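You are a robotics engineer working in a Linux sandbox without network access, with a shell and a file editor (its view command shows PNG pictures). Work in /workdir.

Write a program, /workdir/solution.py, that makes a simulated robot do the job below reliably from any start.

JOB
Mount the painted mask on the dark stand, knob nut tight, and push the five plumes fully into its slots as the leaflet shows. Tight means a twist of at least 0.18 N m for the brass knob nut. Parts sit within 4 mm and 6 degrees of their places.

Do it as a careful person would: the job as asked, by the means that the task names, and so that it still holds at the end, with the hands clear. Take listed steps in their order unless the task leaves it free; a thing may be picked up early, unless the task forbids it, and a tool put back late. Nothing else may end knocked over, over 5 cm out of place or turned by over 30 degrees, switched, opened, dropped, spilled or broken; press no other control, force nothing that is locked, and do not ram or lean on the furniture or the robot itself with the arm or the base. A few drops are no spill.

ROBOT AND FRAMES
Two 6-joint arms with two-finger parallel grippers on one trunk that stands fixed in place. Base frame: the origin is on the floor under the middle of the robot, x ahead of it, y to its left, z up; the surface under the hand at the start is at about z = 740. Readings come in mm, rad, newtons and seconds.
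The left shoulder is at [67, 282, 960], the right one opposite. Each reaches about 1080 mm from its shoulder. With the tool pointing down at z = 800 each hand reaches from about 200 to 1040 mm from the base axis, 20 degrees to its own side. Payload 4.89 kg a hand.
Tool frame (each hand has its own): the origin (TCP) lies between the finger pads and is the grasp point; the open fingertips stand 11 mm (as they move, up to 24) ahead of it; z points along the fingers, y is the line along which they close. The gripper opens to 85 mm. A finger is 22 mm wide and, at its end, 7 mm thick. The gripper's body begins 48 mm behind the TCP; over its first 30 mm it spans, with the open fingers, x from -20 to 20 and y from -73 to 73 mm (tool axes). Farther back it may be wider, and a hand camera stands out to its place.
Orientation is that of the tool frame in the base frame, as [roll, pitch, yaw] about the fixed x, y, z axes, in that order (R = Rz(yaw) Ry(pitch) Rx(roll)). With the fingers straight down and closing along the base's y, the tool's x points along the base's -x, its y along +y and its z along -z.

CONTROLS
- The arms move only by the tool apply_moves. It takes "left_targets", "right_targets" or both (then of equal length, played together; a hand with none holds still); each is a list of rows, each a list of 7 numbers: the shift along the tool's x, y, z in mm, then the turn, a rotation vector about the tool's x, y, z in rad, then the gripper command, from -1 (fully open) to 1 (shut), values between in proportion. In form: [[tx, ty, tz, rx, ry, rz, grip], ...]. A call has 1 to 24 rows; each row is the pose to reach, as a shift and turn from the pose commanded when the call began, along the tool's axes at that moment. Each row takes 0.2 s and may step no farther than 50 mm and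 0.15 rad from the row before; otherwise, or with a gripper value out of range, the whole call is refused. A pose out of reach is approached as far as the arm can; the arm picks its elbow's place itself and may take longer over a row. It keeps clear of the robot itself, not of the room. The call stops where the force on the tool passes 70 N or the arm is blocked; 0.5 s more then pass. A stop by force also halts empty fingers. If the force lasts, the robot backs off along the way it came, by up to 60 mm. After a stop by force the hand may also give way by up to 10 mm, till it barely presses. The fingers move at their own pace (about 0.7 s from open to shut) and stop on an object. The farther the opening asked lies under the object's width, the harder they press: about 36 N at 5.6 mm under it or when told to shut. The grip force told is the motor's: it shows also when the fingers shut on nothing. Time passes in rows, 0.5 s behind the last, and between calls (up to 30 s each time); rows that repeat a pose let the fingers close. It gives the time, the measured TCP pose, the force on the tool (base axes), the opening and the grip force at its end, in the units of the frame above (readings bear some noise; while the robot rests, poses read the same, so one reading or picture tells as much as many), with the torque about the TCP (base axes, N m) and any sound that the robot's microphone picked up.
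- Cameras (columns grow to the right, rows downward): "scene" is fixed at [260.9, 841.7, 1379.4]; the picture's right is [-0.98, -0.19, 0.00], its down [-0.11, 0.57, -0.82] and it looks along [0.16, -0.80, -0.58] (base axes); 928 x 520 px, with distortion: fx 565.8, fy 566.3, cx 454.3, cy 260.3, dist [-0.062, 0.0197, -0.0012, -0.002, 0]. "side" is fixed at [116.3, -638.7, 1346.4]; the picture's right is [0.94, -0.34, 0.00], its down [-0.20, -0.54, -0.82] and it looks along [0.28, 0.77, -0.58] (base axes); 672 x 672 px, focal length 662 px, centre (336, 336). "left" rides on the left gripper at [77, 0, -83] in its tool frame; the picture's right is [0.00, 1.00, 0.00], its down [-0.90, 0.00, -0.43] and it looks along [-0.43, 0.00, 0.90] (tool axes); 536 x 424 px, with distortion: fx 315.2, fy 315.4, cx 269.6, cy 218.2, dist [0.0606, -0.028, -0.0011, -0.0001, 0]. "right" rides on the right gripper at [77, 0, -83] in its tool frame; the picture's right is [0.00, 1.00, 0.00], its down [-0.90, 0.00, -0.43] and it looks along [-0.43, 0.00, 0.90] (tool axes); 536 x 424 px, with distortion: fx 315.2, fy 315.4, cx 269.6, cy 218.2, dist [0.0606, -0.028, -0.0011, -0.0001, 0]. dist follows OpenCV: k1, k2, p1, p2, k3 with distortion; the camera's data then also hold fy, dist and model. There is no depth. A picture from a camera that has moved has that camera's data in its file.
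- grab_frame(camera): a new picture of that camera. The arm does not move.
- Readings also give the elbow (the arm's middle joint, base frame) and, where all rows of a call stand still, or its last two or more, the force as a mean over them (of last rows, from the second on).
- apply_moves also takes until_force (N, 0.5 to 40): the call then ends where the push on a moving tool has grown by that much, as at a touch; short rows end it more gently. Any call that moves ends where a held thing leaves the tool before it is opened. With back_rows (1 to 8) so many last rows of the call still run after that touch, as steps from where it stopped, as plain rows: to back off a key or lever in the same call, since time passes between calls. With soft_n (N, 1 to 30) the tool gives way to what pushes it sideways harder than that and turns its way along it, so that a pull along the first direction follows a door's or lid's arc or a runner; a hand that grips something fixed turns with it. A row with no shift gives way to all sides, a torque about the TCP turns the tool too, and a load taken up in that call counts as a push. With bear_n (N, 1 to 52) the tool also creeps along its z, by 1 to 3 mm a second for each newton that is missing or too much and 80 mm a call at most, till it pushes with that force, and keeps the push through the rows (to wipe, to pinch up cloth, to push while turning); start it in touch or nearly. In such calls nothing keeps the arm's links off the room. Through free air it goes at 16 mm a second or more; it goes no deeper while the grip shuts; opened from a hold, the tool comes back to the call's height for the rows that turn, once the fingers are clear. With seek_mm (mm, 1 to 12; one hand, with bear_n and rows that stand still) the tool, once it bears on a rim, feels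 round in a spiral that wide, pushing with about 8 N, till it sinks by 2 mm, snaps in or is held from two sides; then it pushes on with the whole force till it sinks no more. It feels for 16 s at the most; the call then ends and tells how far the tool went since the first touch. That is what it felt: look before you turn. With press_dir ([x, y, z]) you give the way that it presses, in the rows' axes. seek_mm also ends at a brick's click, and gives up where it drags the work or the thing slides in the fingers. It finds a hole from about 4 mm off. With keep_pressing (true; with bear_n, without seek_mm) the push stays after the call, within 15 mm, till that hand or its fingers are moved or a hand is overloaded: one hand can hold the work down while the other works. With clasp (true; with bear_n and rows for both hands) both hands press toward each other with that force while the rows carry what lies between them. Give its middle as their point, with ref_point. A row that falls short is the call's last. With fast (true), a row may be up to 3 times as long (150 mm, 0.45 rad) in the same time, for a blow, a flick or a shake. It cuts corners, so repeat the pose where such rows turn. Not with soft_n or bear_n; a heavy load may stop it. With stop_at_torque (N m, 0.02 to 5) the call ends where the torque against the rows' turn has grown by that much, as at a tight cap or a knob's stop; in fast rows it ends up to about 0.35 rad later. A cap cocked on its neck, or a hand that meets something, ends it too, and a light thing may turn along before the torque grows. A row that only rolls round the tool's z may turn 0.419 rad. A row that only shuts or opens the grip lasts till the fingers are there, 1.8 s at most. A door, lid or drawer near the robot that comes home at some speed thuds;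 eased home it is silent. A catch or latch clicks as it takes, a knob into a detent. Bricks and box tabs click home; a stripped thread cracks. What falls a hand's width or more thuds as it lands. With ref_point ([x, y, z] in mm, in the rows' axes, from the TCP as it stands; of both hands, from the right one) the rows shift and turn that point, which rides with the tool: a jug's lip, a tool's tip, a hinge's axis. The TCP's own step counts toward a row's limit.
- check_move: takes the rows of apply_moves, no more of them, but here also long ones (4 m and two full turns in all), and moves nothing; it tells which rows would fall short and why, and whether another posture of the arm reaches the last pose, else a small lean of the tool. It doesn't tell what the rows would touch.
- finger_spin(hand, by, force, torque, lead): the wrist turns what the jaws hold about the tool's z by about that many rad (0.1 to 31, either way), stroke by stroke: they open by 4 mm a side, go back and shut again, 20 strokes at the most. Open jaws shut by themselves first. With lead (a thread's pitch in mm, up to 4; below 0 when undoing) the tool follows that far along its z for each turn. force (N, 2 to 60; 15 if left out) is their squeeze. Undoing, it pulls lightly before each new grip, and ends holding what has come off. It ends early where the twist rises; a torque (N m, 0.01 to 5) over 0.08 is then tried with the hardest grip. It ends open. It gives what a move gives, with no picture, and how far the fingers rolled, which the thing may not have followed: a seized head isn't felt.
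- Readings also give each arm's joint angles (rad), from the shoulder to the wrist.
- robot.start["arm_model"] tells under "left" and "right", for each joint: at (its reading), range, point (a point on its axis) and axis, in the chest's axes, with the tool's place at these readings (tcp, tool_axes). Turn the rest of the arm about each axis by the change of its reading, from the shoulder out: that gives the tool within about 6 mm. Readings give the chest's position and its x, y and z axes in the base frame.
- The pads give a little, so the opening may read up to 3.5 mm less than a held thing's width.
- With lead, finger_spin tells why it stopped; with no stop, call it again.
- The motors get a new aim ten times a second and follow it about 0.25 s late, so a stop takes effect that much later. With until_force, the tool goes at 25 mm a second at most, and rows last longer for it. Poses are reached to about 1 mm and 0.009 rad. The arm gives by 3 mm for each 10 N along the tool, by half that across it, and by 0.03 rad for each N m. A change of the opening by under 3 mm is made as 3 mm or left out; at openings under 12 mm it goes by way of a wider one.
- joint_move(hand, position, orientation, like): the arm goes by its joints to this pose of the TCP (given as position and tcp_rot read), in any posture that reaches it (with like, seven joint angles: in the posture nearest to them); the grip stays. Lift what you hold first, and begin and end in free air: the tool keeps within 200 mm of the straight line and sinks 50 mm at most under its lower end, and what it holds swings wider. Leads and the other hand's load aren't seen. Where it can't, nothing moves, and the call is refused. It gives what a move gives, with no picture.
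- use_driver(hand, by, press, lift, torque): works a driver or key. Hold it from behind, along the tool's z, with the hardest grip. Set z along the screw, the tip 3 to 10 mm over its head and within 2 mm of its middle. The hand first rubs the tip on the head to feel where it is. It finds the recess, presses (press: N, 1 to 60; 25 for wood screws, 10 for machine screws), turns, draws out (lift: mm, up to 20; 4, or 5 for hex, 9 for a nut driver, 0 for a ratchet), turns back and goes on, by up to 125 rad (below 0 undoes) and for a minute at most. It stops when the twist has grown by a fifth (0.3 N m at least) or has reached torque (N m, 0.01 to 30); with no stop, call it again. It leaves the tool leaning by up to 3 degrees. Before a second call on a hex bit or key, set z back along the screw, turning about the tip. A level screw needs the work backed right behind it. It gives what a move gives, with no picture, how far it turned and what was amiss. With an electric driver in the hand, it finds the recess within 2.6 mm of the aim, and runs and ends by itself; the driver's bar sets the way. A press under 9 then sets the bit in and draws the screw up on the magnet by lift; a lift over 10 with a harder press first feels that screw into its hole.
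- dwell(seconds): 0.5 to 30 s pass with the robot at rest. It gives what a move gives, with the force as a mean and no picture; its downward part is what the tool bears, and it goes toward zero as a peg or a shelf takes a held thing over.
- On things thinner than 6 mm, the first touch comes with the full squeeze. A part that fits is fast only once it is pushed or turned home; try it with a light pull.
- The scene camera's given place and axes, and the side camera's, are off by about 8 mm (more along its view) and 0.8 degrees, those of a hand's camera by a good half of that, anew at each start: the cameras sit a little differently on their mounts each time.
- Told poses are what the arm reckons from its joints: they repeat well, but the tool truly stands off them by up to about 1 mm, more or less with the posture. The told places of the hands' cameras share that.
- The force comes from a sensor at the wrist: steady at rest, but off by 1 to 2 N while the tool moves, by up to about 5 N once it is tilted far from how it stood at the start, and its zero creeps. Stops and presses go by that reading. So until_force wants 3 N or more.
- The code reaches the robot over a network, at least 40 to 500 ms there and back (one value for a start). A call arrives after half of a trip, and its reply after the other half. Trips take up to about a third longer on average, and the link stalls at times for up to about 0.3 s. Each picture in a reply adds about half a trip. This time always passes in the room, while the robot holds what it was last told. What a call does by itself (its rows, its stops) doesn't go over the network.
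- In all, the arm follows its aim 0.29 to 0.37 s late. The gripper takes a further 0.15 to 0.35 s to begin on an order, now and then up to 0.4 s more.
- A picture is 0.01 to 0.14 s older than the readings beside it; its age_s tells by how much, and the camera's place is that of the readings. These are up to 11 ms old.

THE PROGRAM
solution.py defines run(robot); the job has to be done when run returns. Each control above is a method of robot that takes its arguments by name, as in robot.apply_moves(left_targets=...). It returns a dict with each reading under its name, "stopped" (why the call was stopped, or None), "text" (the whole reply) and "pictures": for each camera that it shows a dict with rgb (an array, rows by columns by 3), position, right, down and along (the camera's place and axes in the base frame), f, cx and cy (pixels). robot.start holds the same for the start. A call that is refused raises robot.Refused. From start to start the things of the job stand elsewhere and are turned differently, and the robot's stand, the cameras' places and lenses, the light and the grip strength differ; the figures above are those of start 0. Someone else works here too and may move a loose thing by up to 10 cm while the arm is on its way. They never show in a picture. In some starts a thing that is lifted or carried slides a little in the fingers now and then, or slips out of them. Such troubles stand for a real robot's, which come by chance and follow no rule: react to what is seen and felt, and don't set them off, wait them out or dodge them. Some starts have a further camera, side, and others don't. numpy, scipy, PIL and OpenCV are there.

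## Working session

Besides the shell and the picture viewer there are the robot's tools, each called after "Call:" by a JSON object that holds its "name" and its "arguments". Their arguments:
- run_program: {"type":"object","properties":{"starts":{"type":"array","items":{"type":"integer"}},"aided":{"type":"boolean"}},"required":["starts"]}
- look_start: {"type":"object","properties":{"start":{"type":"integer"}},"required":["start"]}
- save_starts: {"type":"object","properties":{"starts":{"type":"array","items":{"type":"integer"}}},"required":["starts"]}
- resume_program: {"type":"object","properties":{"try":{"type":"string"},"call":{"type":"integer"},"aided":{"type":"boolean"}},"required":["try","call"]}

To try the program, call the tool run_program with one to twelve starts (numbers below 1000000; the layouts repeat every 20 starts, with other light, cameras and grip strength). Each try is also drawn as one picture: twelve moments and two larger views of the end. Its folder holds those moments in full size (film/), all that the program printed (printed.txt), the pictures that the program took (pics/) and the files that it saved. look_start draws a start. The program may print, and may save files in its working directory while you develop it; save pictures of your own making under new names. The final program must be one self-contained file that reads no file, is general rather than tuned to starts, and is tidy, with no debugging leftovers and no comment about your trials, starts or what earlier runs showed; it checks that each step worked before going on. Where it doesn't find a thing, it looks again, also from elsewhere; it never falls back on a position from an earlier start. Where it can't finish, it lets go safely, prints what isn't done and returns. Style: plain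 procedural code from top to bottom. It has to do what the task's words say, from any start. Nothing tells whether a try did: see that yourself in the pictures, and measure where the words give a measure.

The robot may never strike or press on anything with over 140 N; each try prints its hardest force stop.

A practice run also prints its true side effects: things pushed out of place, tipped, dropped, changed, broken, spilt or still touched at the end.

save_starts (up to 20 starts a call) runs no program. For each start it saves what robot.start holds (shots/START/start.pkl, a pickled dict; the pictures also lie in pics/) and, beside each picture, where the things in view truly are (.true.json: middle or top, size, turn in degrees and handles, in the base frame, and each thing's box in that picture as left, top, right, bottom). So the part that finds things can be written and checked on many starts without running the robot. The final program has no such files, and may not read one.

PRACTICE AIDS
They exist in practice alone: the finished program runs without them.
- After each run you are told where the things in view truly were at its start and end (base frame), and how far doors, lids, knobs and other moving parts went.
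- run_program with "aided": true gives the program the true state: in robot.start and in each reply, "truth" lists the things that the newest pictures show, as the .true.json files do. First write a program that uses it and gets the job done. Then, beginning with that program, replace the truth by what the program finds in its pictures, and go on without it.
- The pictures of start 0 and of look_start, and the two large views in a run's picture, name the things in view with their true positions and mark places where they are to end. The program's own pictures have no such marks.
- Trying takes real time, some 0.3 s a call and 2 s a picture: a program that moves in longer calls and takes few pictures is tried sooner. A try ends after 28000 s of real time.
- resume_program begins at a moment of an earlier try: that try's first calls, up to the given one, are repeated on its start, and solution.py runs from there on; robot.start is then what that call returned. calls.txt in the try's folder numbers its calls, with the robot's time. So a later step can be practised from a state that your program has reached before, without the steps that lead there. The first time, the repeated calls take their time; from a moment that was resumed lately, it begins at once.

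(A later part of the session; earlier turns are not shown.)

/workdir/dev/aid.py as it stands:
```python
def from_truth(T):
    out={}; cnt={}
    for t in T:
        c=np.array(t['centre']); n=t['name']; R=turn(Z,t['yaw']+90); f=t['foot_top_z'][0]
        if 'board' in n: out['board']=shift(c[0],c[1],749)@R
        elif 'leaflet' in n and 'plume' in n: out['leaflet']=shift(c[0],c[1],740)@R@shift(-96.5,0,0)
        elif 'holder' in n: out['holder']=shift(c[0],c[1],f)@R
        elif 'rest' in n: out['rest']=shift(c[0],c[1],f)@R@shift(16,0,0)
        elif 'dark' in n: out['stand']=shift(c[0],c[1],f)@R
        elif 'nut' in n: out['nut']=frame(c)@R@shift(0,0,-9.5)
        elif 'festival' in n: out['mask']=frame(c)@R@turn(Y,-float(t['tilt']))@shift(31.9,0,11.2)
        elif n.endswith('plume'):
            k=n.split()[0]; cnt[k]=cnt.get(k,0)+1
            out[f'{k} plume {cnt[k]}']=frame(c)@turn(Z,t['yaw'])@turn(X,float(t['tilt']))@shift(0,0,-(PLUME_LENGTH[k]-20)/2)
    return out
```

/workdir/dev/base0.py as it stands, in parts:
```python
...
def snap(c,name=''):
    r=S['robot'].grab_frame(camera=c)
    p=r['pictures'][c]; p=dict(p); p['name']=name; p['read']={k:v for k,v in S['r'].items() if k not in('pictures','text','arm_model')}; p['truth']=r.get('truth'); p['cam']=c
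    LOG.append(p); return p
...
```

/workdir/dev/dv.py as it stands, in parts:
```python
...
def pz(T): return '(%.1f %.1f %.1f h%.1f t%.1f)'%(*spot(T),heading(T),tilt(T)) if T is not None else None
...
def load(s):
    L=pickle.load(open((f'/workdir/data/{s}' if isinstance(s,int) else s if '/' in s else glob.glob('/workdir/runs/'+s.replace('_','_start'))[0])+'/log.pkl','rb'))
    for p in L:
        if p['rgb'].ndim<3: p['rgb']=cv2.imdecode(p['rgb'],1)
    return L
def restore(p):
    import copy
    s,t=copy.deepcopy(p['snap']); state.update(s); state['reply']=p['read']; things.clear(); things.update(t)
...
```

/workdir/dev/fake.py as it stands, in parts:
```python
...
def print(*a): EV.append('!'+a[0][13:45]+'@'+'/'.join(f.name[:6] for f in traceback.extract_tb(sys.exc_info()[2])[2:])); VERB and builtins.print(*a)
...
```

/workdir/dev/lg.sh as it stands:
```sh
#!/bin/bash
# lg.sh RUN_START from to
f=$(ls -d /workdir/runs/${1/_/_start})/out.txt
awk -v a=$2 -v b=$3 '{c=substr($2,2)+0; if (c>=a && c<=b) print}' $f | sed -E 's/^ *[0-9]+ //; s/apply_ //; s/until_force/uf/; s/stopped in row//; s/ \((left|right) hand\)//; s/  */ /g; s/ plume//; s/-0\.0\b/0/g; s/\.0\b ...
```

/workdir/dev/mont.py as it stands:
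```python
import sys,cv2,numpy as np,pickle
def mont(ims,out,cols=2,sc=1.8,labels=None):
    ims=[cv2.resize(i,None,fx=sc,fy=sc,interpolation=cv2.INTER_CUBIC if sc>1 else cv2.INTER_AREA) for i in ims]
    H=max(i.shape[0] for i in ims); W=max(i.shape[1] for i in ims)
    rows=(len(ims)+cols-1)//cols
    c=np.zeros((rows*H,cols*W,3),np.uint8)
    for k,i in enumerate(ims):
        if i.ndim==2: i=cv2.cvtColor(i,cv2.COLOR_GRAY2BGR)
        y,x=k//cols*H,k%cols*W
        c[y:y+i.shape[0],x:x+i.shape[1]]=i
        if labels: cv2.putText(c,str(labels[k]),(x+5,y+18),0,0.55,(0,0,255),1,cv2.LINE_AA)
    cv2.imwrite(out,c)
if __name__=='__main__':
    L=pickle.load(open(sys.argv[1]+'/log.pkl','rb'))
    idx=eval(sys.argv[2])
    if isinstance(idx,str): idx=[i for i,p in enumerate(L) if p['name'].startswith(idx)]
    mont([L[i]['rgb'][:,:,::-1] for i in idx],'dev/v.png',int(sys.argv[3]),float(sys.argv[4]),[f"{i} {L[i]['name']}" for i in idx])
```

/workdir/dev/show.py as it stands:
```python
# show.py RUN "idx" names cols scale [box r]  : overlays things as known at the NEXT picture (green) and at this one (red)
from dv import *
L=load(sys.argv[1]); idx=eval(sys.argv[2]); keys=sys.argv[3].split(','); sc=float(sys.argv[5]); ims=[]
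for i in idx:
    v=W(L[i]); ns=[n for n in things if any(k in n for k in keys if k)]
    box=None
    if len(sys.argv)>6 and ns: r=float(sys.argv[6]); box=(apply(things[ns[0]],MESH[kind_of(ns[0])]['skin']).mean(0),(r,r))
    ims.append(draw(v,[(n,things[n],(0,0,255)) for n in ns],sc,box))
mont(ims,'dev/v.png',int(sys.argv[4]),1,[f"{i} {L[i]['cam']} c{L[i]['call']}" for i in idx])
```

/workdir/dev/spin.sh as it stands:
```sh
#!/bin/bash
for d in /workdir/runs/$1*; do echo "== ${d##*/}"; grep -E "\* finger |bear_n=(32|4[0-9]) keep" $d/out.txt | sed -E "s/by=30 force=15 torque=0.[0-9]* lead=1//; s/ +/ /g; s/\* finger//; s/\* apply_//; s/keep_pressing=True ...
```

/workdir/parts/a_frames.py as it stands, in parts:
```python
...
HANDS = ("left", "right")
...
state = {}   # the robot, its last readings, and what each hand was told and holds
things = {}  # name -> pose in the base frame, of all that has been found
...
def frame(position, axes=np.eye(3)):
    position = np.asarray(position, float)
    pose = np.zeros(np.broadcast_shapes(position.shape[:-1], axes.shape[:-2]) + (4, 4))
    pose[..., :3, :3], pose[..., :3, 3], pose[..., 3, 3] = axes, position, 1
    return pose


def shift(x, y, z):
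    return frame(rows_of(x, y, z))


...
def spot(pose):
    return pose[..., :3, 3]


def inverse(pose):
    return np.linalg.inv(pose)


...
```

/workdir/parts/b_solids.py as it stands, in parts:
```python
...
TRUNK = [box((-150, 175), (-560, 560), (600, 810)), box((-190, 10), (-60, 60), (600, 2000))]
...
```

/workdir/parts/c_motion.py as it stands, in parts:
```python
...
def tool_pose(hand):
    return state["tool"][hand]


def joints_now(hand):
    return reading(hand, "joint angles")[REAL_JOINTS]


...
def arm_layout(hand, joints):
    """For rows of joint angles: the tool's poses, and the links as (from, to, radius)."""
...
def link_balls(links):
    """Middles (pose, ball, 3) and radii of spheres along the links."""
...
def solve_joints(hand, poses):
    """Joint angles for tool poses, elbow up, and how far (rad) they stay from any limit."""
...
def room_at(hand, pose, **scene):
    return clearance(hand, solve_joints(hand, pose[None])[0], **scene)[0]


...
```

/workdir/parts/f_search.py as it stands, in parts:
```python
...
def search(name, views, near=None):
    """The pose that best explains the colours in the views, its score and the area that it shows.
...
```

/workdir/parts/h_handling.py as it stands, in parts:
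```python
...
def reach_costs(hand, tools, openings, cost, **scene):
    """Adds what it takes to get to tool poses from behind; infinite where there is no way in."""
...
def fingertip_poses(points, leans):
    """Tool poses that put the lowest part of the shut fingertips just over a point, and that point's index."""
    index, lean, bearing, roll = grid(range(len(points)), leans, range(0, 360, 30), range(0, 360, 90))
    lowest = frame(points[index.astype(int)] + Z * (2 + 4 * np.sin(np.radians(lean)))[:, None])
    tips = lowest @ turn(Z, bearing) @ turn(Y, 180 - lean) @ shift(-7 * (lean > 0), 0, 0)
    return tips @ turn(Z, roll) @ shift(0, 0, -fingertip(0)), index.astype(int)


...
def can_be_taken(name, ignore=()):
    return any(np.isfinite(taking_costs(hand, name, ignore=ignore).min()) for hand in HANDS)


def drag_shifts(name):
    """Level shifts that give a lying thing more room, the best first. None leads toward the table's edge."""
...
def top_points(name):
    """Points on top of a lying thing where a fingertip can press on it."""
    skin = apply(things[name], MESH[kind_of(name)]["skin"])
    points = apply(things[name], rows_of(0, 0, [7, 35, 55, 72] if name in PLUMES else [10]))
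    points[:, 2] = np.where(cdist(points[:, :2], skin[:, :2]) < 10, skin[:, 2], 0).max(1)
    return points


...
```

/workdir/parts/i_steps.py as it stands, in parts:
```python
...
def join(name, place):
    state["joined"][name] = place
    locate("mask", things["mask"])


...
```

Call:
{"name": "run_program", "arguments": {"starts": [122,123,124,126,128,129,131,134,135,137,138,139]}}

```text
start 122: the program ran to its end; ended at 1217 s after 503 calls; force stops 0; side effects: none; picture: runs/026_start122/film.png
truly, at the start (base frame, mm): dark mask stand middle [417.0, 177.0, 821.0], turned -108.0 degrees; painted festival mask middle [456.0, 453.0, 818.0], turned -92.0 degrees; yellow plume middle [404.0, -3.0, 776.0], turned 120.0 degrees; pink plume middle [373.0, -102.0, 753.0], turned -177.0 degrees; purple plume middle [345.0, -161.0, 752.0], turned 41.0 degrees; pink plume middle [520.0, -101.0, 763.0], turned -142.0 degrees; yellow plume middle [331.0, -58.0, 754.0], turned -34.0 degrees; brass knob nut middle [389.0, 301.0, 758.0], turned 156.0 degrees; plume holder middle [427.0, -36.0, 762.0], turned -92.0 degrees; plume project board middle [448.0, 218.0, 744.0], turned -92.0 degrees; pale mask rest middle [472.0, 452.0, 801.0], turned -92.0 degrees; plume leaflet middle [754.0, 141.0, 873.0], turned -86.0 degrees
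truly, at the end (base frame, mm): dark mask stand middle [419.0, 179.0, 821.0], turned -108.0 degrees; painted festival mask middle [389.0, 189.0, 850.0], turned -108.0 degrees; yellow plume middle [393.0, 253.0, 906.0], turned 73.0 degrees; pink plume middle [363.0, 159.0, 931.0], turned -108.0 degrees; purple plume middle [375.0, 193.0, 944.0], turned 73.0 degrees; pink plume middle [386.0, 228.0, 931.0], turned 72.0 degrees; yellow plume middle [355.0, 134.0, 906.0], turned 72.0 degrees; brass knob nut middle [419.0, 179.0, 890.0], turned 141.0 degrees; pale mask rest middle [473.0, 453.0, 801.0], turned -92.0 degrees; purple ribbon reel middle [465.0, -550.0, 748.0], turned -90.0 degrees; blue gem packet middle [370.0, -545.0, 748.0], turned -84.0 degrees

start 123: the program ran to its end; ended at 1387 s after 494 calls; force stops 0; side effects: none; picture: runs/026_start123/film.png
truly, at the start (base frame, mm): dark mask stand middle [494.0, 188.0, 821.0], turned 85.0 degrees; painted festival mask middle [439.0, 453.0, 818.0], turned -88.0 degrees; yellow plume middle [402.0, -170.0, 754.0], turned -120.0 degrees; pink plume middle [355.0, -78.0, 753.0], turned -33.0 degrees; purple plume middle [370.0, 76.0, 753.0], turned -159.0 degrees; pink plume middle [315.0, 239.0, 753.0], turned 31.0 degrees; yellow plume middle [339.0, -20.0, 754.0], turned 119.0 degrees; brass knob nut middle [309.0, 428.0, 758.0], turned 78.0 degrees; plume holder middle [448.0, -37.0, 762.0], turned -88.0 degrees; pale mask rest middle [454.0, 454.0, 801.0], turned -88.0 degrees; plume leaflet middle [775.0, 140.0, 873.0], turned -86.0 degrees
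truly, at the end (base frame, mm): dark mask stand middle [496.0, 190.0, 821.0], turned 88.0 degrees; painted festival mask middle [464.0, 192.0, 850.0], turned -94.0 degrees; yellow plume middle [445.0, 131.0, 906.0], turned 85.0 degrees; pink plume middle [447.0, 158.0, 931.0], turned -94.0 degrees; purple plume middle [449.0, 193.0, 944.0], turned -94.0 degrees; pink plume middle [452.0, 229.0, 931.0], turned -94.0 degrees; yellow plume middle [453.0, 255.0, 906.0], turned -92.0 degrees; brass knob nut middle [496.0, 190.0, 890.0], turned 82.0 degrees; pale mask rest middle [455.0, 455.0, 801.0], turned -88.0 degrees; purple ribbon reel middle [465.0, -550.0, 748.0], turned -90.0 degrees; blue gem packet middle [370.0, -545.0, 748.0], turned -84.0 degrees

start 124: the program ran to its end; ended at 1378 s after 535 calls; force stops 0; side effects: none; picture: runs/026_start124/film.png
truly, at the start (base frame, mm): dark mask stand middle [484.0, 185.0, 821.0], turned -88.0 degrees; painted festival mask middle [438.0, 419.0, 818.0], turned -88.0 degrees; yellow plume middle [345.0, 156.0, 754.0], turned -6.0 degrees; pink plume middle [397.0, 77.0, 753.0], turned -74.0 degrees; purple plume middle [320.0, 54.0, 753.0], turned -122.0 degrees; pink plume middle [345.0, 137.0, 754.0], turned -75.0 degrees; yellow plume middle [403.0, -271.0, 745.0], turned 30.0 degrees; brass knob nut middle [315.0, 320.0, 758.0], turned 148.0 degrees; plume holder middle [448.0, -71.0, 762.0], turned -88.0 degrees; pale mask rest middle [454.0, 419.0, 801.0], turned -88.0 degrees; plume leaflet middle [765.0, 96.0, 873.0], turned -88.0 degrees; plume project board middle [449.0, 184.0, 744.0], turned -88.0 degrees
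truly, at the end (base frame, mm): dark mask stand middle [483.0, 188.0, 821.0], turned -85.0 degrees; painted festival mask middle [451.0, 186.0, 850.0], turned -87.0 degrees; yellow plume middle [433.0, 248.0, 906.0], turned -85.0 degrees; pink plume middle [439.0, 150.0, 931.0], turned -86.0 degrees; purple plume middle [436.0, 185.0, 944.0], turned -86.0 degrees; pink plume middle [435.0, 222.0, 931.0], turned 94.0 degrees; yellow plume middle [440.0, 123.0, 906.0], turned 93.0 degrees; brass knob nut middle [483.0, 188.0, 890.0], turned 158.0 degrees; purple ribbon reel middle [465.0, -550.0, 748.0], turned -90.0 degrees; blue gem packet middle [370.0, -545.0, 748.0], turned -84.0 degrees; pale mask rest middle [455.0, 420.0, 801.0], turned -88.0 degrees
c74 mask does not go down the peg.
c91 mask does not go down the peg.

start 126: the program ran to its end; ended at 1303 s after 560 calls; force stops 0; side effects: none; picture: runs/026_start126/film.png
truly, at the start (base frame, mm): dark mask stand middle [378.0, 107.0, 821.0], turned -37.0 degrees; painted festival mask middle [453.0, 356.0, 818.0], turned -90.0 degrees; yellow plume middle [407.0, -66.0, 762.0], turned -93.0 degrees; pink plume middle [359.0, -164.0, 753.0], turned 2.0 degrees; purple plume middle [386.0, -15.0, 753.0], turned 131.0 degrees; pink plume middle [332.0, -85.0, 753.0], turned 109.0 degrees; yellow plume middle [548.0, -57.0, 754.0], turned -58.0 degrees; brass knob nut middle [300.0, 269.0, 758.0], turned 146.0 degrees; plume leaflet middle [764.0, 232.0, 873.0], turned -87.0 degrees; plume holder middle [447.0, -134.0, 762.0], turned -90.0 degrees; pale mask rest middle [468.0, 356.0, 801.0], turned -90.0 degrees; plume project board middle [456.0, 121.0, 744.0],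 turned -90.0 degrees
truly, at the end (base frame, mm): dark mask stand middle [379.0, 108.0, 821.0], turned -37.0 degrees; painted festival mask middle [354.0, 128.0, 850.0], turned -129.0 degrees; yellow plume middle [303.0, 88.0, 906.0], turned 51.0 degrees; pink plume middle [319.0, 108.0, 931.0], turned -130.0 degrees; purple plume middle [342.0, 137.0, 944.0], turned -129.0 degrees; pink plume middle [365.0, 165.0, 931.0], turned -129.0 degrees; yellow plume middle [381.0, 186.0, 906.0], turned -129.0 degrees; brass knob nut middle [379.0, 108.0, 890.0], turned 118.0 degrees; purple ribbon reel middle [465.0, -600.0, 748.0], turned -90.0 degrees; blue gem packet middle [370.0, -595.0, 748.0], turned -84.0 degrees; pale mask rest middle [469.0, 357.0, 801.0], turned -90.0 degrees

start 128: the program ran to its end; ended at 1268 s after 529 calls; force stops 0; side effects: none; picture: runs/026_start128/film.png
truly, at the start (base frame, mm): dark mask stand middle [481.0, 168.0, 821.0], turned -172.0 degrees; painted festival mask middle [484.0, 416.0, 818.0], turned -88.0 degrees; yellow plume middle [428.0, -85.0, 754.0], turned -145.0 degrees; pink plume middle [509.0, -207.0, 753.0], turned -87.0 degrees; purple plume middle [449.0, -92.0, 770.0], turned -35.0 degrees; pink plume middle [517.0, 69.0, 753.0], turned -93.0 degrees; yellow plume middle [345.0, 80.0, 750.0], turned 47.0 degrees; brass knob nut middle [494.0, 298.0, 758.0], turned 73.0 degrees; plume project board middle [495.0, 182.0, 744.0], turned -88.0 degrees; pale mask rest middle [499.0, 417.0, 801.0], turned -88.0 degrees; plume holder middle [496.0, -74.0, 762.0], turned -88.0 degrees; plume leaflet middle [818.0, 76.0, 873.0], turned -88.0 degrees
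truly, at the end (base frame, mm): dark mask stand middle [483.0, 170.0, 821.0], turned -171.0 degrees; painted festival mask middle [451.0, 166.0, 850.0], turned -82.0 degrees; yellow plume middle [445.0, 102.0, 906.0], turned 98.0 degrees; pink plume middle [442.0, 128.0, 931.0], turned -81.0 degrees; purple plume middle [436.0, 164.0, 944.0], turned -82.0 degrees; pink plume middle [432.0, 199.0, 931.0], turned -82.0 degrees; yellow plume middle [428.0, 225.0, 906.0], turned 99.0 degrees; brass knob nut middle [483.0, 170.0, 890.0], turned 88.0 degrees; blue gem packet middle [420.0, -595.0, 748.0], turned -84.0 degrees; pale mask rest middle [499.0, 419.0, 801.0], turned -87.0 degrees; purple ribbon reel middle [515.0, -600.0, 748.0], turned -90.0 degrees

start 129: the program ran to its end; ended at 1284 s after 570 calls; force stops 1, the hardest at 70 N; side effects: none; picture: runs/026_start129/film.png
truly, at the start (base frame, mm): dark mask stand middle [289.0, 160.0, 821.0], turned -68.0 degrees; painted festival mask middle [386.0, 400.0, 818.0], turned -91.0 degrees; yellow plume middle [317.0, -191.0, 753.0], turned 1.0 degrees; pink plume middle [316.0, -72.0, 754.0], turned -168.0 degrees; purple plume middle [501.0, -266.0, 744.0], turned 90.0 degrees; pink plume middle [404.0, 125.0, 753.0], turned -24.0 degrees; yellow plume middle [303.0, -95.0, 754.0], turned -180.0 degrees; brass knob nut middle [291.0, 441.0, 758.0], turned -16.0 degrees; plume leaflet middle [690.0, 85.0, 873.0], turned -90.0 degrees; plume project board middle [384.0, 165.0, 744.0], turned -91.0 degrees
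truly, at the end (base frame, mm): dark mask stand middle [288.0, 163.0, 821.0], turned -66.0 degrees; painted festival mask middle [276.0, 192.0, 850.0], turned -156.0 degrees; yellow plume middle [327.0, 231.0, 906.0], turned -158.0 degrees; pink plume middle [236.0, 191.0, 931.0], turned 24.0 degrees; purple plume middle [270.0, 206.0, 944.0], turned 24.0 degrees; pink plume middle [303.0, 221.0, 931.0], turned -157.0 degrees; yellow plume middle [213.0, 181.0, 906.0], turned -156.0 degrees; brass knob nut middle [288.0, 163.0, 890.0], turned 8.0 degrees; purple ribbon reel middle [415.0, -600.0, 748.0], turned -90.0 degrees; pale mask rest middle [402.0, 400.0, 801.0], turned -91.0 degrees; blue gem packet middle [320.0, -595.0, 748.0], turned -84.0 degrees

start 131: the program ran to its end; ended at 1420 s after 608 calls; force stops 0; side effects: none; picture: runs/026_start131/film.png
truly, at the start (base frame, mm): dark mask stand middle [403.0, 147.0, 821.0], turned 168.0 degrees; painted festival mask middle [462.0, 332.0, 818.0], turned -91.0 degrees; yellow plume middle [342.0, 78.0, 757.0], turned -97.0 degrees; pink plume middle [401.0, -19.0, 753.0], turned -179.0 degrees; purple plume middle [351.0, 13.0, 753.0], turned -29.0 degrees; pink plume middle [389.0, -237.0, 753.0], turned -4.0 degrees; yellow plume middle [358.0, -97.0, 754.0], turned -138.0 degrees; brass knob nut middle [324.0, 256.0, 758.0], turned 89.0 degrees; pale mask rest middle [478.0, 332.0, 801.0], turned -91.0 degrees; plume holder middle [444.0, -157.0, 762.0], turned -91.0 degrees; plume leaflet middle [785.0, 101.0, 873.0], turned -93.0 degrees; plume project board middle [459.0, 97.0, 744.0], turned -91.0 degrees
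truly, at the end (base frame, mm): dark mask stand middle [405.0, 148.0, 821.0], turned 168.0 degrees; painted festival mask middle [374.0, 154.0, 850.0], turned -101.0 degrees; yellow plume middle [372.0, 218.0, 906.0], turned 78.0 degrees; pink plume middle [367.0, 192.0, 931.0], turned 79.0 degrees; purple plume middle [360.0, 157.0, 944.0], turned 78.0 degrees; pink plume middle [353.0, 121.0, 931.0], turned 79.0 degrees; yellow plume middle [348.0, 95.0, 906.0], turned 78.0 degrees; brass knob nut middle [405.0, 148.0, 890.0], turned 171.0 degrees; purple ribbon reel middle [465.0, -650.0, 748.0], turned -90.0 degrees; blue gem packet middle [370.0, -645.0, 748.0], turned -84.0 degrees; pale mask rest middle [479.0, 333.0, 801.0], turned -91.0 degrees
c111 nut does not lie in the fingers as it should.
c535 right arm fell short of its aim.
c536 right arm fell short of its aim.
c545 right arm fell short of its aim.

start 134: the program ran to its end; ended at 1380 s after 574 calls; force stops 0; side effects: none; picture: runs/026_start134/film.png
truly, at the start (base frame, mm): dark mask stand middle [529.0, 55.0, 821.0], turned -92.0 degrees; painted festival mask middle [502.0, 291.0, 818.0], turned -92.0 degrees; yellow plume middle [493.0, -43.0, 754.0], turned 126.0 degrees; pink plume middle [404.0, -54.0, 753.0], turned 98.0 degrees; purple plume middle [407.0, 6.0, 753.0], turned 98.0 degrees; pink plume middle [421.0, -197.0, 753.0], turned -11.0 degrees; yellow plume middle [354.0, -148.0, 753.0], turned -110.0 degrees; brass knob nut middle [389.0, 308.0, 758.0], turned 88.0 degrees; pale mask rest middle [517.0, 290.0, 801.0], turned -92.0 degrees; plume project board middle [494.0, 56.0, 744.0], turned -92.0 degrees; plume holder middle [473.0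, -198.0, 762.0], turned -92.0 degrees; plume leaflet middle [825.0, 60.0, 873.0], turned -80.0 degrees
truly, at the end (base frame, mm): dark mask stand middle [532.0, 58.0, 821.0], turned -94.0 degrees; painted festival mask middle [500.0, 61.0, 850.0], turned -95.0 degrees; yellow plume middle [491.0, 124.0, 906.0], turned 85.0 degrees; pink plume middle [488.0, 98.0, 931.0], turned -95.0 degrees; purple plume middle [485.0, 62.0, 944.0], turned -95.0 degrees; pink plume middle [482.0, 26.0, 931.0], turned -97.0 degrees; yellow plume middle [480.0, 0.0, 906.0], turned -96.0 degrees; brass knob nut middle [532.0, 58.0, 890.0], turned 94.0 degrees; blue gem packet middle [420.0, -645.0, 748.0], turned -84.0 degrees; purple ribbon reel middle [515.0, -650.0, 748.0], turned -90.0 degrees; pale mask rest middle [518.0, 291.0, 801.0], turned -92.0 degrees

start 135: the program ran to its end; ended at 1431 s after 527 calls; force stops 0; side effects: none; picture: runs/026_start135/film.png
truly, at the start (base frame, mm): dark mask stand middle [286.0, 146.0, 821.0], turned 75.0 degrees; painted festival mask middle [403.0, 375.0, 818.0], turned -90.0 degrees; yellow plume middle [356.0, -322.0, 745.0], turned -37.0 degrees; pink plume middle [368.0, -66.0, 776.0], turned 123.0 degrees; purple plume middle [295.0, -212.0, 753.0], turned 2.0 degrees; pink plume middle [336.0, -220.0, 753.0], turned -168.0 degrees; yellow plume middle [355.0, -257.0, 765.0], turned -52.0 degrees; brass knob nut middle [439.0, 163.0, 758.0], turned -97.0 degrees; plume leaflet middle [731.0, 84.0, 873.0], turned -89.0 degrees; plume holder middle [395.0, -115.0, 762.0], turned -90.0 degrees; plume project board middle [405.0, 140.0, 744.0], turned -90.0 degrees; purple ribbon reel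 middle [415.0, -600.0, 748.0], turned -90.0 degrees
truly, at the end (base frame, mm): dark mask stand middle [288.0, 148.0, 821.0], turned 75.0 degrees; painted festival mask middle [257.0, 156.0, 850.0], turned -105.0 degrees; yellow plume middle [226.0, 100.0, 906.0], turned -106.0 degrees; pink plume middle [252.0, 195.0, 931.0], turned 75.0 degrees; purple plume middle [243.0, 160.0, 944.0], turned 75.0 degrees; pink plume middle [233.0, 125.0, 931.0], turned -105.0 degrees; yellow plume middle [260.0, 220.0, 906.0], turned 74.0 degrees; brass knob nut middle [288.0, 148.0, 890.0], turned -110.0 degrees; purple ribbon reel middle [415.0, -600.0, 748.0], turned -90.0 degrees; blue gem packet middle [320.0, -595.0, 748.0], turned -84.0 degrees; pale mask rest middle [420.0, 377.0, 801.0], turned -90.0 degrees

start 137: the program ran to its end; ended at 1446 s after 548 calls; force stops 0; side effects: none; picture: runs/026_start137/film.png
truly, at the start (base frame, mm): dark mask stand middle [402.0, 54.0, 821.0], turned 57.0 degrees; painted festival mask middle [408.0, 317.0, 818.0], turned -91.0 degrees; yellow plume middle [399.0, -303.0, 769.0], turned 6.0 degrees; pink plume middle [299.0, -223.0, 753.0], turned -164.0 degrees; purple plume middle [299.0, -124.0, 763.0], turned -43.0 degrees; pink plume middle [289.0, -73.0, 753.0], turned -61.0 degrees; yellow plume middle [229.0, 4.0, 748.0], turned -168.0 degrees; brass knob nut middle [255.0, 132.0, 758.0], turned 133.0 degrees; plume leaflet middle [731.0, 134.0, 873.0], turned -97.0 degrees; plume project board middle [404.0, 82.0, 744.0], turned -91.0 degrees; purple ribbon reel middle [415.0, -650.0, 748.0], turned -90.0 degrees; pale mask rest middle [423.0, 317.0, 801.0], turned -91.0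 degrees; plume holder middle [389.0, -173.0, 762.0], turned -91.0 degrees; blue gem packet middle [320.0, -645.0, 748.0], turned -84.0 degrees
truly, at the end (base frame, mm): dark mask stand middle [404.0, 57.0, 821.0], turned 57.0 degrees; painted festival mask middle [378.0, 75.0, 850.0], turned -126.0 degrees; yellow plume middle [330.0, 33.0, 906.0], turned -125.0 degrees; pink plume middle [345.0, 55.0, 931.0], turned 53.0 degrees; purple plume middle [366.0, 84.0, 944.0], turned -127.0 degrees; pink plume middle [387.0, 114.0, 931.0], turned 55.0 degrees; yellow plume middle [402.0, 135.0, 906.0], turned 54.0 degrees; brass knob nut middle [404.0, 57.0, 890.0], turned 107.0 degrees; purple ribbon reel middle [415.0, -650.0, 748.0], turned -90.0 degrees; blue gem packet middle [320.0, -645.0, 748.0], turned -84.0 degrees; pale mask rest middle [425.0, 318.0, 801.0], turned -91.0 degrees
c418 fingers find no room round the yellow plume 1.
c426 fingers find no room round the yellow plume 1.

start 138: the program ran to its end; ended at 1161 s after 500 calls; force stops 0; side effects: none; picture: runs/026_start138/film.png
truly, at the start (base frame, mm): dark mask stand middle [300.0, 182.0, 821.0], turned -35.0 degrees; painted festival mask middle [399.0, 430.0, 818.0], turned -91.0 degrees; yellow plume middle [403.0, 290.0, 754.0], turned 0.0 degrees; pink plume middle [436.0, 66.0, 753.0], turned -178.0 degrees; purple plume middle [500.0, -144.0, 753.0], turned 97.0 degrees; pink plume middle [348.0, 113.0, 753.0], turned -35.0 degrees; yellow plume middle [256.0, 25.0, 753.0], turned -65.0 degrees; brass knob nut middle [248.0, 365.0, 758.0], turned -17.0 degrees; pale mask rest middle [414.0, 430.0, 801.0], turned -91.0 degrees; plume leaflet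 middle [711.0, 119.0, 873.0], turned -96.0 degrees; plume holder middle [384.0, -60.0, 762.0], turned -91.0 degrees; plume project board middle [397.0, 195.0, 744.0], turned -91.0 degrees
truly, at the end (base frame, mm): dark mask stand middle [301.0, 185.0, 821.0], turned -34.0 degrees; painted festival mask middle [275.0, 203.0, 850.0], turned -126.0 degrees; yellow plume middle [299.0, 263.0, 906.0], turned -126.0 degrees; pink plume middle [242.0, 183.0, 931.0], turned -126.0 degrees; purple plume middle [263.0, 212.0, 944.0], turned -126.0 degrees; pink plume middle [284.0, 241.0, 931.0], turned -126.0 degrees; yellow plume middle [226.0, 161.0, 906.0], turned 54.0 degrees; brass knob nut middle [301.0, 185.0, 890.0], turned 38.0 degrees; purple ribbon reel middle [415.0, -550.0, 748.0], turned -90.0 degrees; pale mask rest middle [416.0, 431.0, 801.0], turned -91.0 degrees; blue gem packet middle [320.0, -545.0, 748.0], turned -84.0 degrees

start 139: the program ran to its end; ended at 1386 s after 523 calls; force stops 0; side effects: none; picture: runs/026_start139/film.png
truly, at the start (base frame, mm): dark mask stand middle [687.0, 169.0, 821.0], turned -91.0 degrees; painted festival mask middle [655.0, 404.0, 818.0], turned -91.0 degrees; yellow plume middle [546.0, -221.0, 751.0], turned -22.0 degrees; pink plume middle [508.0, 65.0, 753.0], turned 164.0 degrees; purple plume middle [558.0, 97.0, 753.0], turned -166.0 degrees; pink plume middle [589.0, -50.0, 763.0], turned 93.0 degrees; yellow plume middle [532.0, 175.0, 754.0], turned -41.0 degrees; brass knob nut middle [594.0, 175.0, 758.0], turned 70.0 degrees; pale mask rest middle [670.0, 404.0, 801.0], turned -91.0 degrees; plume holder middle [637.0, -85.0, 762.0], turned -91.0 degrees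; plume project board middle [652.0, 169.0, 744.0], turned -91.0 degrees; plume leaflet middle [954.0, 213.0, 873.0], turned -89.0 degrees
truly, at the end (base frame, mm): dark mask stand middle [688.0, 172.0, 821.0], turned -90.0 degrees; painted festival mask middle [656.0, 172.0, 850.0], turned -91.0 degrees; yellow plume middle [640.0, 110.0, 906.0], turned 89.0 degrees; pink plume middle [642.0, 209.0, 931.0], turned -91.0 degrees; purple plume middle [641.0, 173.0, 944.0], turned 88.0 degrees; pink plume middle [640.0, 137.0, 931.0], turned 88.0 degrees; yellow plume middle [643.0, 235.0, 906.0], turned -92.0 degrees; brass knob nut middle [688.0, 172.0, 890.0], turned 78.0 degrees; blue gem packet middle [570.0, -545.0, 748.0], turned -84.0 degrees; pale mask rest middle [671.0, 406.0, 801.0], turned -91.0 degrees
```

```bash
cd /workdir; bash dev/lg.sh 026_124 36 108 | cut -c1-140; echo; grep -n -B6 -A3 "70 N" runs/026_start129/out.txt | grep -v offset | cut -c1-210
```

```text
c42 measure stand l16l17l18 (483.7 185.2 749.2 h91.5 t0.1) [-0.4 -0.2 0.2 r 0.1 0 9.9] f0.44 p1.00
c49 measure mask l19l20l21 (470.3 420.3 829.9 h2.2 t1.2) [-0.5 -1.5 2.8 r 0.4 -1.5 1.2] f0.38 p0.79
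c55 took left mask grip 8 cost 0 w 26 37.7 F [0.1 -0.1 0.8] tool (470.1 420.4 856.8 h-177.9 t178.7) [0.4 0.1 -0.1 r -0.1 -0.1 -0.1] f0.39
c67 measure stand r24r25 (481.8 186.3 749 h105.7 t0.1) [1.2 1.9 -0.2 r 0 0.1 14.2] f0.47 p0.94
c67 load mask r24r25 [-1.7 1.1 -14.6 r 0.2 -29.4 0.1] f0.31 p0.91
c69 * left uf=10 [503.4 191.7 913.7] F [2.7 1.1 1.1] w 26 3: touch 
c69 offset mask [0.2 0.2 17.3 r 0.3 -0.1 0.2]
c70 * left bear_n=12 [504.4 191.2 912.7] F [4.1 0.6 12.4] w 26 
c71 * left uf=10 [504.5 191.7 912.6] F [4.8 1.3 2.7] w 26 1: touch 
c71 offset mask [1.3 -0.2 16.2 r 0.1 -0.2 0.1]
c72 * left bear_n=12 [503.9 192.4 909.8] F [4.9 3 12.7] w 26.4 
c73 * left uf=10 [504.2 192.4 909.5] F [2.7 1.3 2.6] w 26.4 1: touch 
c73 offset mask [0.9 0.6 13.3 r -0.1 0.3 -0.2]
c74 !!! Trouble: the mask does not go down the peg.
c75 ===== mount_mask ()
c84 measure stand r27r28 (481.6 187.6 752.6 h75.9 t0.2) [1.3 -0.1 3.7 r -0.2 0.1 -29.8] f0.25 p0.95
c84 load mask r27r28 [-1.5 0.5 2.2 r 1.2 7.9 -1.7] f0.33 p0.92
c86 * left uf=10 [499.2 183.1 913.4] F [1.4 1.1 1.6] w 26 3: touch 
c86 offset mask [0.2 0 12.5 r 0.4 -0.2 -0.2]
c87 * left bear_n=12 [499.9 182.9 913] F [1.7 0.2 11.7] w 26 
c88 * left uf=10 [500.4 182.9 912.7] F [2.5 0.8 1.7] w 26 1: touch 
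c88 offset mask [1 -0.1 12 r 0.1 0.5 -0.1]
c89 * left bear_n=12 [500.6 183 912.6] F [1.7 1.7 11.4] w 26 
c90 * left uf=10 [500.8 183.2 912.3] F [1.9 0.9 0.7] w 26 1: touch 
c90 offset mask [1.7 0.3 11.4 r 0.1 -0.2 -0.2]
c91 !!! Trouble: the mask does not go down the peg.
c93 ===== mount_mask ()
c102 measure stand r30r31 (481 187.4 751.2 h91.5 t0.2) [-0.3 0.5 -1.4 r -0.1 -0.2 15.5] f0.37 p0.92
c102 load mask r30r31 [-1.5 -0.4 1.6 r -0.6 4.7 1.1] f0.30 p0.93
c104 * left uf=10 [497.9 187.6 912.6] F [1 0.9 2.5] w 26 3: touch 
c104 offset mask [0.3 0.2 13.3 r -0.3 0 0]
c105 * left bear_n=12 [499 187 897.5] F [2.2 -0.3 13.4] w 26.4 
c106 * left uf=10 [499 187.1 897.5] F [1.2 0.4 1.5] w 26.4 1: touch 
c106 offset mask [1.5 -0.2 -1.9 r -0.1 -0.2 0]

69- 575 c217   measure pink plume 2 r51,r52 (325.5 -113.5 756.0 h11.7 t93.2) [-0.6 -2.1 1.7 r 1.3 -5.0 -167.5] f0.50 p1.00
70- 575 c217  make_room pink plume 2
71- 596 c224      * apply_ right until_force=4 [328.2, -105.9, 787.1] F [1.5, 0.0, 0.7] w 0.0 stopped in row 9 (right hand): touch 
72- 598 c224  touched right pink plume 2 (328.2 -105.9 787.1 h-179.9 t160.3) dz -3.5
73: 598 c225      * apply_ right bear_n=7 [296.5, -123.0, 787.0] F [1.6, -0.5, 0.0] w 0.0 stopped in row 15 (right hand): the force on the tool passed its limit at 70 N (the readings are from after the stop) 
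74- 646 c255   search board (384.1 166.0 749.0 h-1.1 t0.0) q0.66 a851992
75- 646 c255   search pink plume 2 (299.9 -126.7 758.8 h-168.9 t94.9) q0.88 a17294
76- 646 c255   search yellow plume 2 (265.2 -138.4 753.5 h-17.8 t82.6) q0.36 a12401
```

```bash
cd /workdir && bash dev/lg.sh 026_131 95 125 | grep -v offset | cut -c1-140; bash dev/lg.sh 026_131 520 560 | grep -v offset; echo; bash dev/lg.sh 026_137 410 445 | grep -v offset | cut -c1-150; bash dev/spin.sh 026 | grep -o "w 4[0-9.]* [A-Za-z][^;]*" | tr '\n' ';'
```

```text
c97 took left nut grip 56 cost 0 w 28 28.6 F [0.1 0.2 0.5] tool (323.6 256.2 776.5 h179.9 t179.8) [-0.2 0 0.2 r -0.2 0.3 -0.1] f0.45
c111 measure mask r33r34 (404.2 145.6 862.1 h-12 t2) [0.6 0 0.4 r -0.1 0.2 0.5] f0.30 p0.84
c111 measure stand r33r34 (404.1 145.8 749.6 h-12 t0) [0.7 0.1 -0.1 r 0 0 0.5] f0.35 p0.99
c111 !!! Trouble: the nut does not lie in the fingers as it should.
c113 ===== screw_nut_on ()
c123 measure mask r36r37 (404 146.2 862.2 h-12.4 t2.3) [-0.2 0.5 0.1 r 0 -0.2 -0.4] f0.36 p0.94
c123 measure stand r36r37 (403.3 146.4 749.8 h-12.4 t0) [-0.9 0.4 0.2 r 0 0 -0.4] f0.42 p0.96
c123 load nut r36r37 [0.7 0.4 1.9 r -0.1 1 0] f0.37 p0.97
c125 * left uf=6 [404.4 146.1 917.8] F [-0.7 -0.3 -0.4] w 28 1: touch 
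c524 load yellow 2 l108r109 [-0.2 1 2 r -0.3 -0.6 -0.3] f0.51 p1.00
c528 took left yellow 2 grip 0 cost 0 w 1.9 22.8 F [-0.5 0.3 0.8] tool (556.8 -142.8 908.7 h139 t137.8) [0.1 0.8 2.9 r -0.3 -0.3 -0.1] f0.51
c535 * right [477.1 -235.3 927.6] F [1 -1.7 -1.8] w 31.2 ["right hand out of reach approached as far as the arm can: row 2 (row 2: the arm would meet the robot's body; sh
c535 !!! Trouble: the right arm fell short of its aim.
c536 * right [477.2 -235.3 927.6] F [0.8 -1.7 -2.2] w 31.2 ["right hand out of reach approached as far as the arm can: row 1 (row 1: the arm would meet the robot's body; 
c536 !!! Trouble: the right arm fell short of its aim.
c537 * right uf=12 [477 -235.1 928.3] F [1.1 -1.5 -2.1] w 31.2 ["right hand out of reach approached as far as the arm can: row 1 (row 1: the arm would meet the robot's bo
c537 ===== push_plume_in (-44 'yellow')
c545 !!! Trouble: the right arm fell short of its aim.
c549 ===== push_plume_in (-44 'yellow')

c410 measure mask r84r85 (403.3 56.6 861.1 h-36 t0.2) [-2.3 0.2 -0.1 r 0 0 -1.2] f0.32 p0.91
c410 confirm yellow 2 r84r85 f0.42
c410 ===== push_plume_in (-44 'yellow')
c418 measure yellow 1 l86l87 (223 40.5 745.9 h-167.3 t87.9) [1.1 3.2 2.2 r 2.1 -3.5 12] f0.52 p1.00
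c418 make_room yellow 1
c418 !!! Trouble: the fingers find no room round the yellow 1.
c420 ===== push_plume_in (-44 'yellow')
c426 measure yellow 1 l88l89 (223.1 40.6 746 h-167.3 t87.9) [-0.1 -0.1 -0.1 r 0 0 0] f0.51 p1.00
c426 make_room yellow 1
c426 !!! Trouble: the fingers find no room round the yellow 1.
c428 ===== push_plume_in (-44 'yellow')
c435 measure yellow 1 l90l91 (222.8 40.4 746.6 h-167.3 t87.9) [0.2 -0.6 0.2 r -0.1 -0.1 -0.4] f0.51 p1.00
c435 make_room yellow 1
c440 * left uf=4 [224 32.2 777.9] F [-0.1 -0.1 0.4] w 0 7: touch 
c440 touched left yellow 1 (224 32.2 777.9 h120.1 t179.7) dz -1.6
c441 * left bear_n=7 [224.1 55 776.8] F [0.1 -4.3 6.8] w 0 
w 41.9 TIGHT 10.455 8;w 42.4 TIGHT 6.318 7;w 41.9 TIGHT 3.543 4;w 41.6 TIGHT 3.7 4;w 42.0 TIGHT 3.491 4;w 42.1 TIGHT 3.526 4;w 42.4 TIGHT 6.178 8;w 42.0 TIGHT 4.643 5;w 42.1 TIGHT 6.301 7;w 42.1 TIGHT 3.752 4;w 42.1 TIGHT 3.979 4;w 42.0 TIGHT 3.613 4;
```

```bash
cd /workdir && export OMP_NUM_THREADS=1 OPENBLAS_NUM_THREADS=1 && python3 dev/show.py 026_124 "[24,25,27,28]" "stand" 4 0.8; cp dev/v.png /tmp/a.png; python3 dev/show.py 026_129 "[51,53,54]" "pink plume 2,yellow plume 2" 3 0.8; cp dev/v.png /tmp/b.png;  python3 dev/show.py 026_137 "[86]" "yellow plume 1,board" 1 0.8; python3 -c "
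import cv2,numpy as np
a,b,c=[cv2.imread(f) for f in ('/tmp/a.png','/tmp/b.png','dev/v.png')]
cv2.imwrite('dev/v.png',np.vstack([a,np.hstack([b,c])]))"; cat > dev/t42.py <<'EOF'
from dv import *
L=load('026_131')
for p in L:
    if 520<p['call']<560:
        restore(p); print(p['call'],p['cam'],*[(pz(tool_pose(h)),np.round(joints_now(h),2)) for h in HANDS], '%.0f'%room_at('right',tool_pose('right')))
S=pickle.load(open('runs/026_start131/snap.pkl','rb'))
for c in (537,549):
    s,t=S[c]; state.update(s); things.clear(); things.update(t)
    print(c,*[(pz(tool_pose(h)),np.round(solve_joints(h,tool_pose(h)[None])[0][0],2)) for h in HANDS],'%.0f'%room_at('right',tool_pose('right')))
    B={h:link_balls(arm_layout(h,solve_joints(h,tool_pose(h)[None])[0])[1]) for h in HANDS}
    for h in HANDS: print([ (np.round(a[0]).tolist(),r) for a,b,r in arm_layout(h,solve_joints(h,tool_pose(h)[None])[0])[1]][2:])
    print((cdist(B['left'][0][0],B['right'][0][0])-B['left'][1][:,None]-B['right'][1]).min())
EOF
python3 dev/t42.py; grep -l "would meet" runs/0*/out.txt
```

```text
523 left ('(581.3 -110.2 956.0 h138.9 t138.0)', array([ 0.39,  0.66,  1.26,  1.7 ,  0.87, -0.43])) ('(517.6 -191.0 873.3 h-122.8 t111.7)', array([-0.24,  0.75,  2.58,  4.2 ,  0.62, -0.65])) 16
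524 right ('(581.3 -110.2 956.0 h139.0 t137.9)', array([ 0.39,  0.66,  1.26,  1.7 ,  0.87, -0.43])) ('(517.6 -191.0 873.3 h-122.8 t111.7)', array([-0.24,  0.75,  2.58,  4.2 ,  0.62, -0.65])) 16
533 left ('(387.3 289.5 981.7 h-101.0 t136.0)', array([-0.47, -0.25,  2.25,  1.46,  1.  ,  0.74])) ('(476.5 -235.0 897.6 h-122.8 t111.7)', array([-0.46,  0.6 ,  2.78,  4.  ,  0.47, -0.96])) 40
542 left ('(387.3 289.8 981.4 h78.7 t135.6)', array([-0.48, -0.24,  2.25,  1.45,  1.  , -2.42])) ('(476.9 -235.2 928.3 h-122.8 t111.7)', array([-0.46,  0.4 ,  2.79,  3.8 ,  0.47, -0.96])) 40
554 left ('(386.6 288.8 981.8 h-101.0 t136.3)', array([-0.47, -0.25,  2.25,  1.46,  1.  ,  0.74])) ('(430.6 -540.3 1076.4 h-179.8 t179.9)', array([-0.66, -0.29,  1.99,  1.69,  1.57, -0.67])) 40
559 right ('(379.7 257.9 947.4 h-101.3 t135.9)', array([-0.4 , -0.22,  2.34,  1.62,  0.96,  0.81])) ('(423.7 146.7 974.3 h-47.1 t143.4)', array([ 0.58,  0.44,  1.56,  1.89,  0.94, -1.78])) 23
537 ('(380.7 257.5 948.3 h-101.2 t135.6)', array([-0.4 , -0.22,  2.34,  1.62,  0.95,  0.81])) ('(477.0 -235.1 928.3 h-122.8 t111.7)', array([-0.45,  0.4 ,  2.79,  3.81,  0.47, -0.96])) 40
[([28.0, 257.0, 1375.0], 64), ([-26.0, 384.0, 1375.0], 48), ([276.0, 527.0, 1170.0], 46), ([318.0, 383.0, 1179.0], 46), ([417.0, 437.0, 1135.0], 46)]
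[([270.0, -369.0, 1351.0], 64), ([210.0, -493.0, 1351.0], 48), ([186.0, -499.0, 959.0], 46), ([237.0, -358.0, 948.0], 46), ([312.0, -414.0, 1025.0], 46)]
452.83170743789776
549 ('(379.4 257.2 947.3 h78.6 t136.2)', array([-0.39, -0.23,  2.35,  1.63,  0.96, -2.32])) ('(430.9 -540.3 1076.6 h-179.8 t179.9)', array([-0.67, -0.29,  1.99,  1.69,  1.57, -0.67])) 40
[([24.0, 256.0, 1374.0], 64), ([-29.0, 383.0, 1374.0], 48), ([274.0, 525.0, 1169.0], 46), ([315.0, 381.0, 1179.0], 46), ([416.0, 435.0, 1136.0], 46)]
[([48.0, -236.0, 1367.0], 64), ([-37.0, -344.0, 1367.0], 48), ([260.0, -596.0, 1319.0], 46), ([336.0, -467.0, 1319.0], 46), ([430.0, -541.0, 1339.0], 46)]
363.84054589150037
runs/026_start131/out.txt
```

View /workdir/dev/v.png

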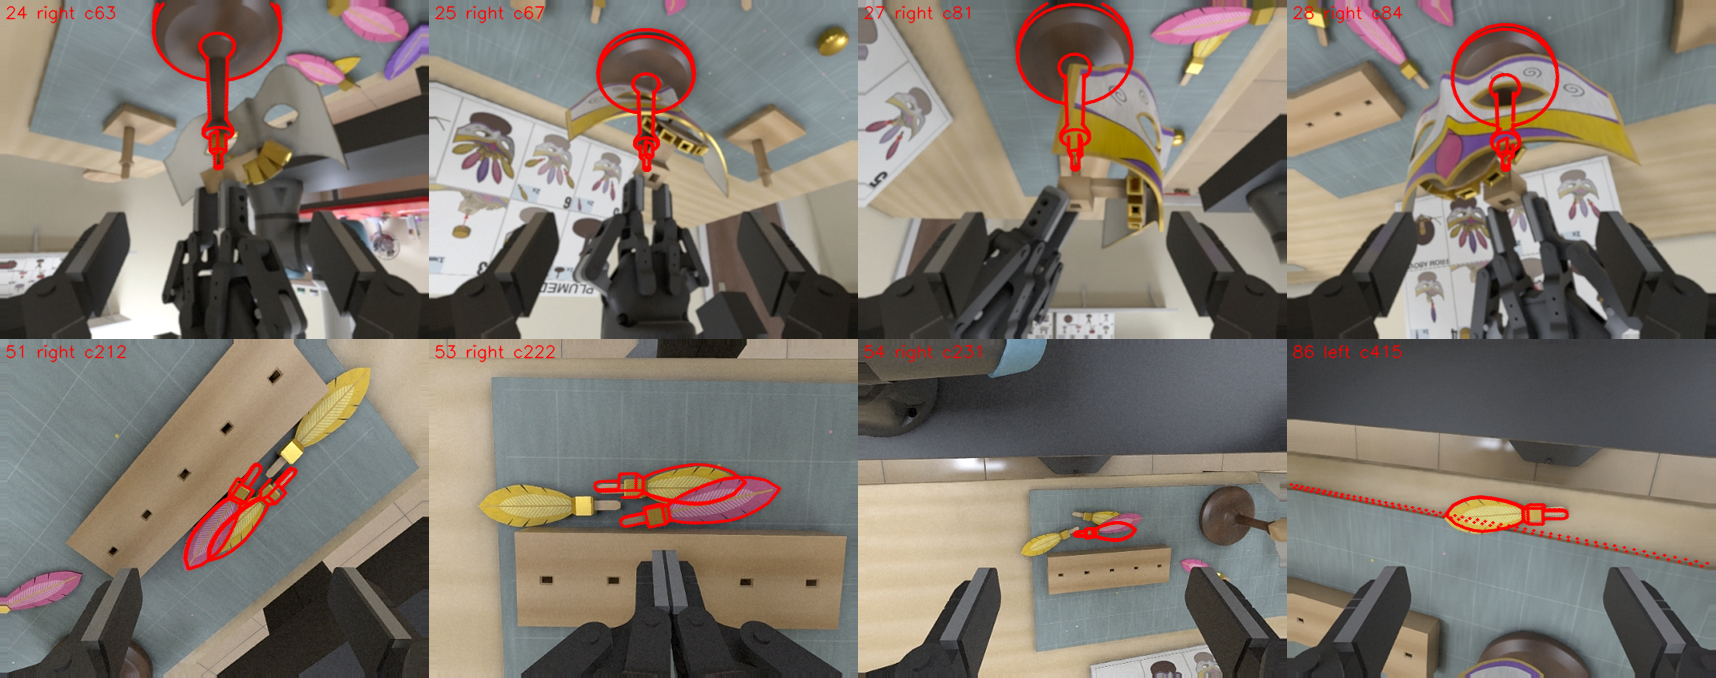

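```bash
cd /workdir && export OMP_NUM_THREADS=1 OPENBLAS_NUM_THREADS=1 && python3 - <<'EOF'
import glob,re
Y=[-90,50,-108,85,-88,22,-37,-92,-172,-68,-89,168,-89,-91,-92,75,-19,57,-35,-91]
out=[]
for f in sorted(glob.glob('runs/01[56]_*/out.txt')+glob.glob('runs/02[36]_*/out.txt')):
    s=int(re.search(r'start(\d+)',f)[1]); t=open(f).read().split('screw_nut_on')[0]
    h=[(float(m)-Y[s%20]+45)%90-45 for m in re.findall(r'measure stand \S+ \(\S+ \S+ \S+ h(\S+)',t)]
    out.append('%d:'%s+'/'.join('%.0f'%x for x in h))
print(' '.join(out))
EOF
cat > dev/t43.py <<'EOF'
from dv import *
S=pickle.load(open('runs/026_start137/snap.pkl','rb')); L=load('026_137'); restore(L[88])
state['setbacks']=0; n='yellow plume 1'; start=things[n]
tools,index=fingertip_poses(top_points(n),[0,20,40])
for h in HANDS: print(h,np.isfinite(reach_costs(h,tools,0*index,0,ignore=[n])).sum())
for st in drag_shifts(n):
    things[n]=frame(st)@start; a=can_be_taken(n); things[n]=shift(0,0,2)@things[n]; print(st[:2].round(),a,can_be_taken(n),end='; ')
things[n]=start; print()
T0=TRUNK[:]
TRUNK[:]=T0[1:]; print('no trunk',can_be_taken(n)); TRUNK[:]=T0; print('no board',can_be_taken(n,['board']))
print(spot(inverse(things['board'])@start))
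EOF
python3 dev/t43.py; bash dev/lg.sh 026_137 441 475 | grep -v offset | cut -c1-150
```

```text
60:0/2 62:0/0 65:-0/-2 66:-4/-4 68:0/-1 70:1/-1 71:1/-1 73:2/5 65:1/1 72:-0/-4 74:-0/-2 75:1/-1 76:1/-2 77:-1/-1/1/-3 78:1/1 79:-1/0 111:0/2 112:-2/2 113:2/2 114:-1/-1 115:2/-1 116:1/2 118:1/1 119:0/1 122:0/2 123:2/3 124:-0/14/-16/-0 126:1/-0 128:-1/2 129:-1/-0 131:0/-0 134:1/-1 135:2/-3 137:1/-1 138:-0/-1 139:-1/4
left 223
right 243
[ 0. 25.] False False; [ -0. -25.] False False; [ 0. 45.] False False; [ -0. -45.] False False; [ 0. 70.] False False; [ -0. -70.] False False; 
no trunk False
no board True
[-180.36  -47.17   -3.13]
c441 * left bear_n=7 [224.1 55 776.8] F [0.1 -4.3 6.8] w 0 
c463 search board (405.8 76.6 749 h-1.2 t0) q0.70 a901026
c463 search yellow 1 (222.3 65.6 747.6 h10.7 t90.3) q0.67 a13068
c469 measure yellow 1 l101l102 (221.7 64 746.5 h13.2 t88.1) [-0.9 -1.2 1.5 r -2.1 2.4 11.6] f0.52 p1.00
```

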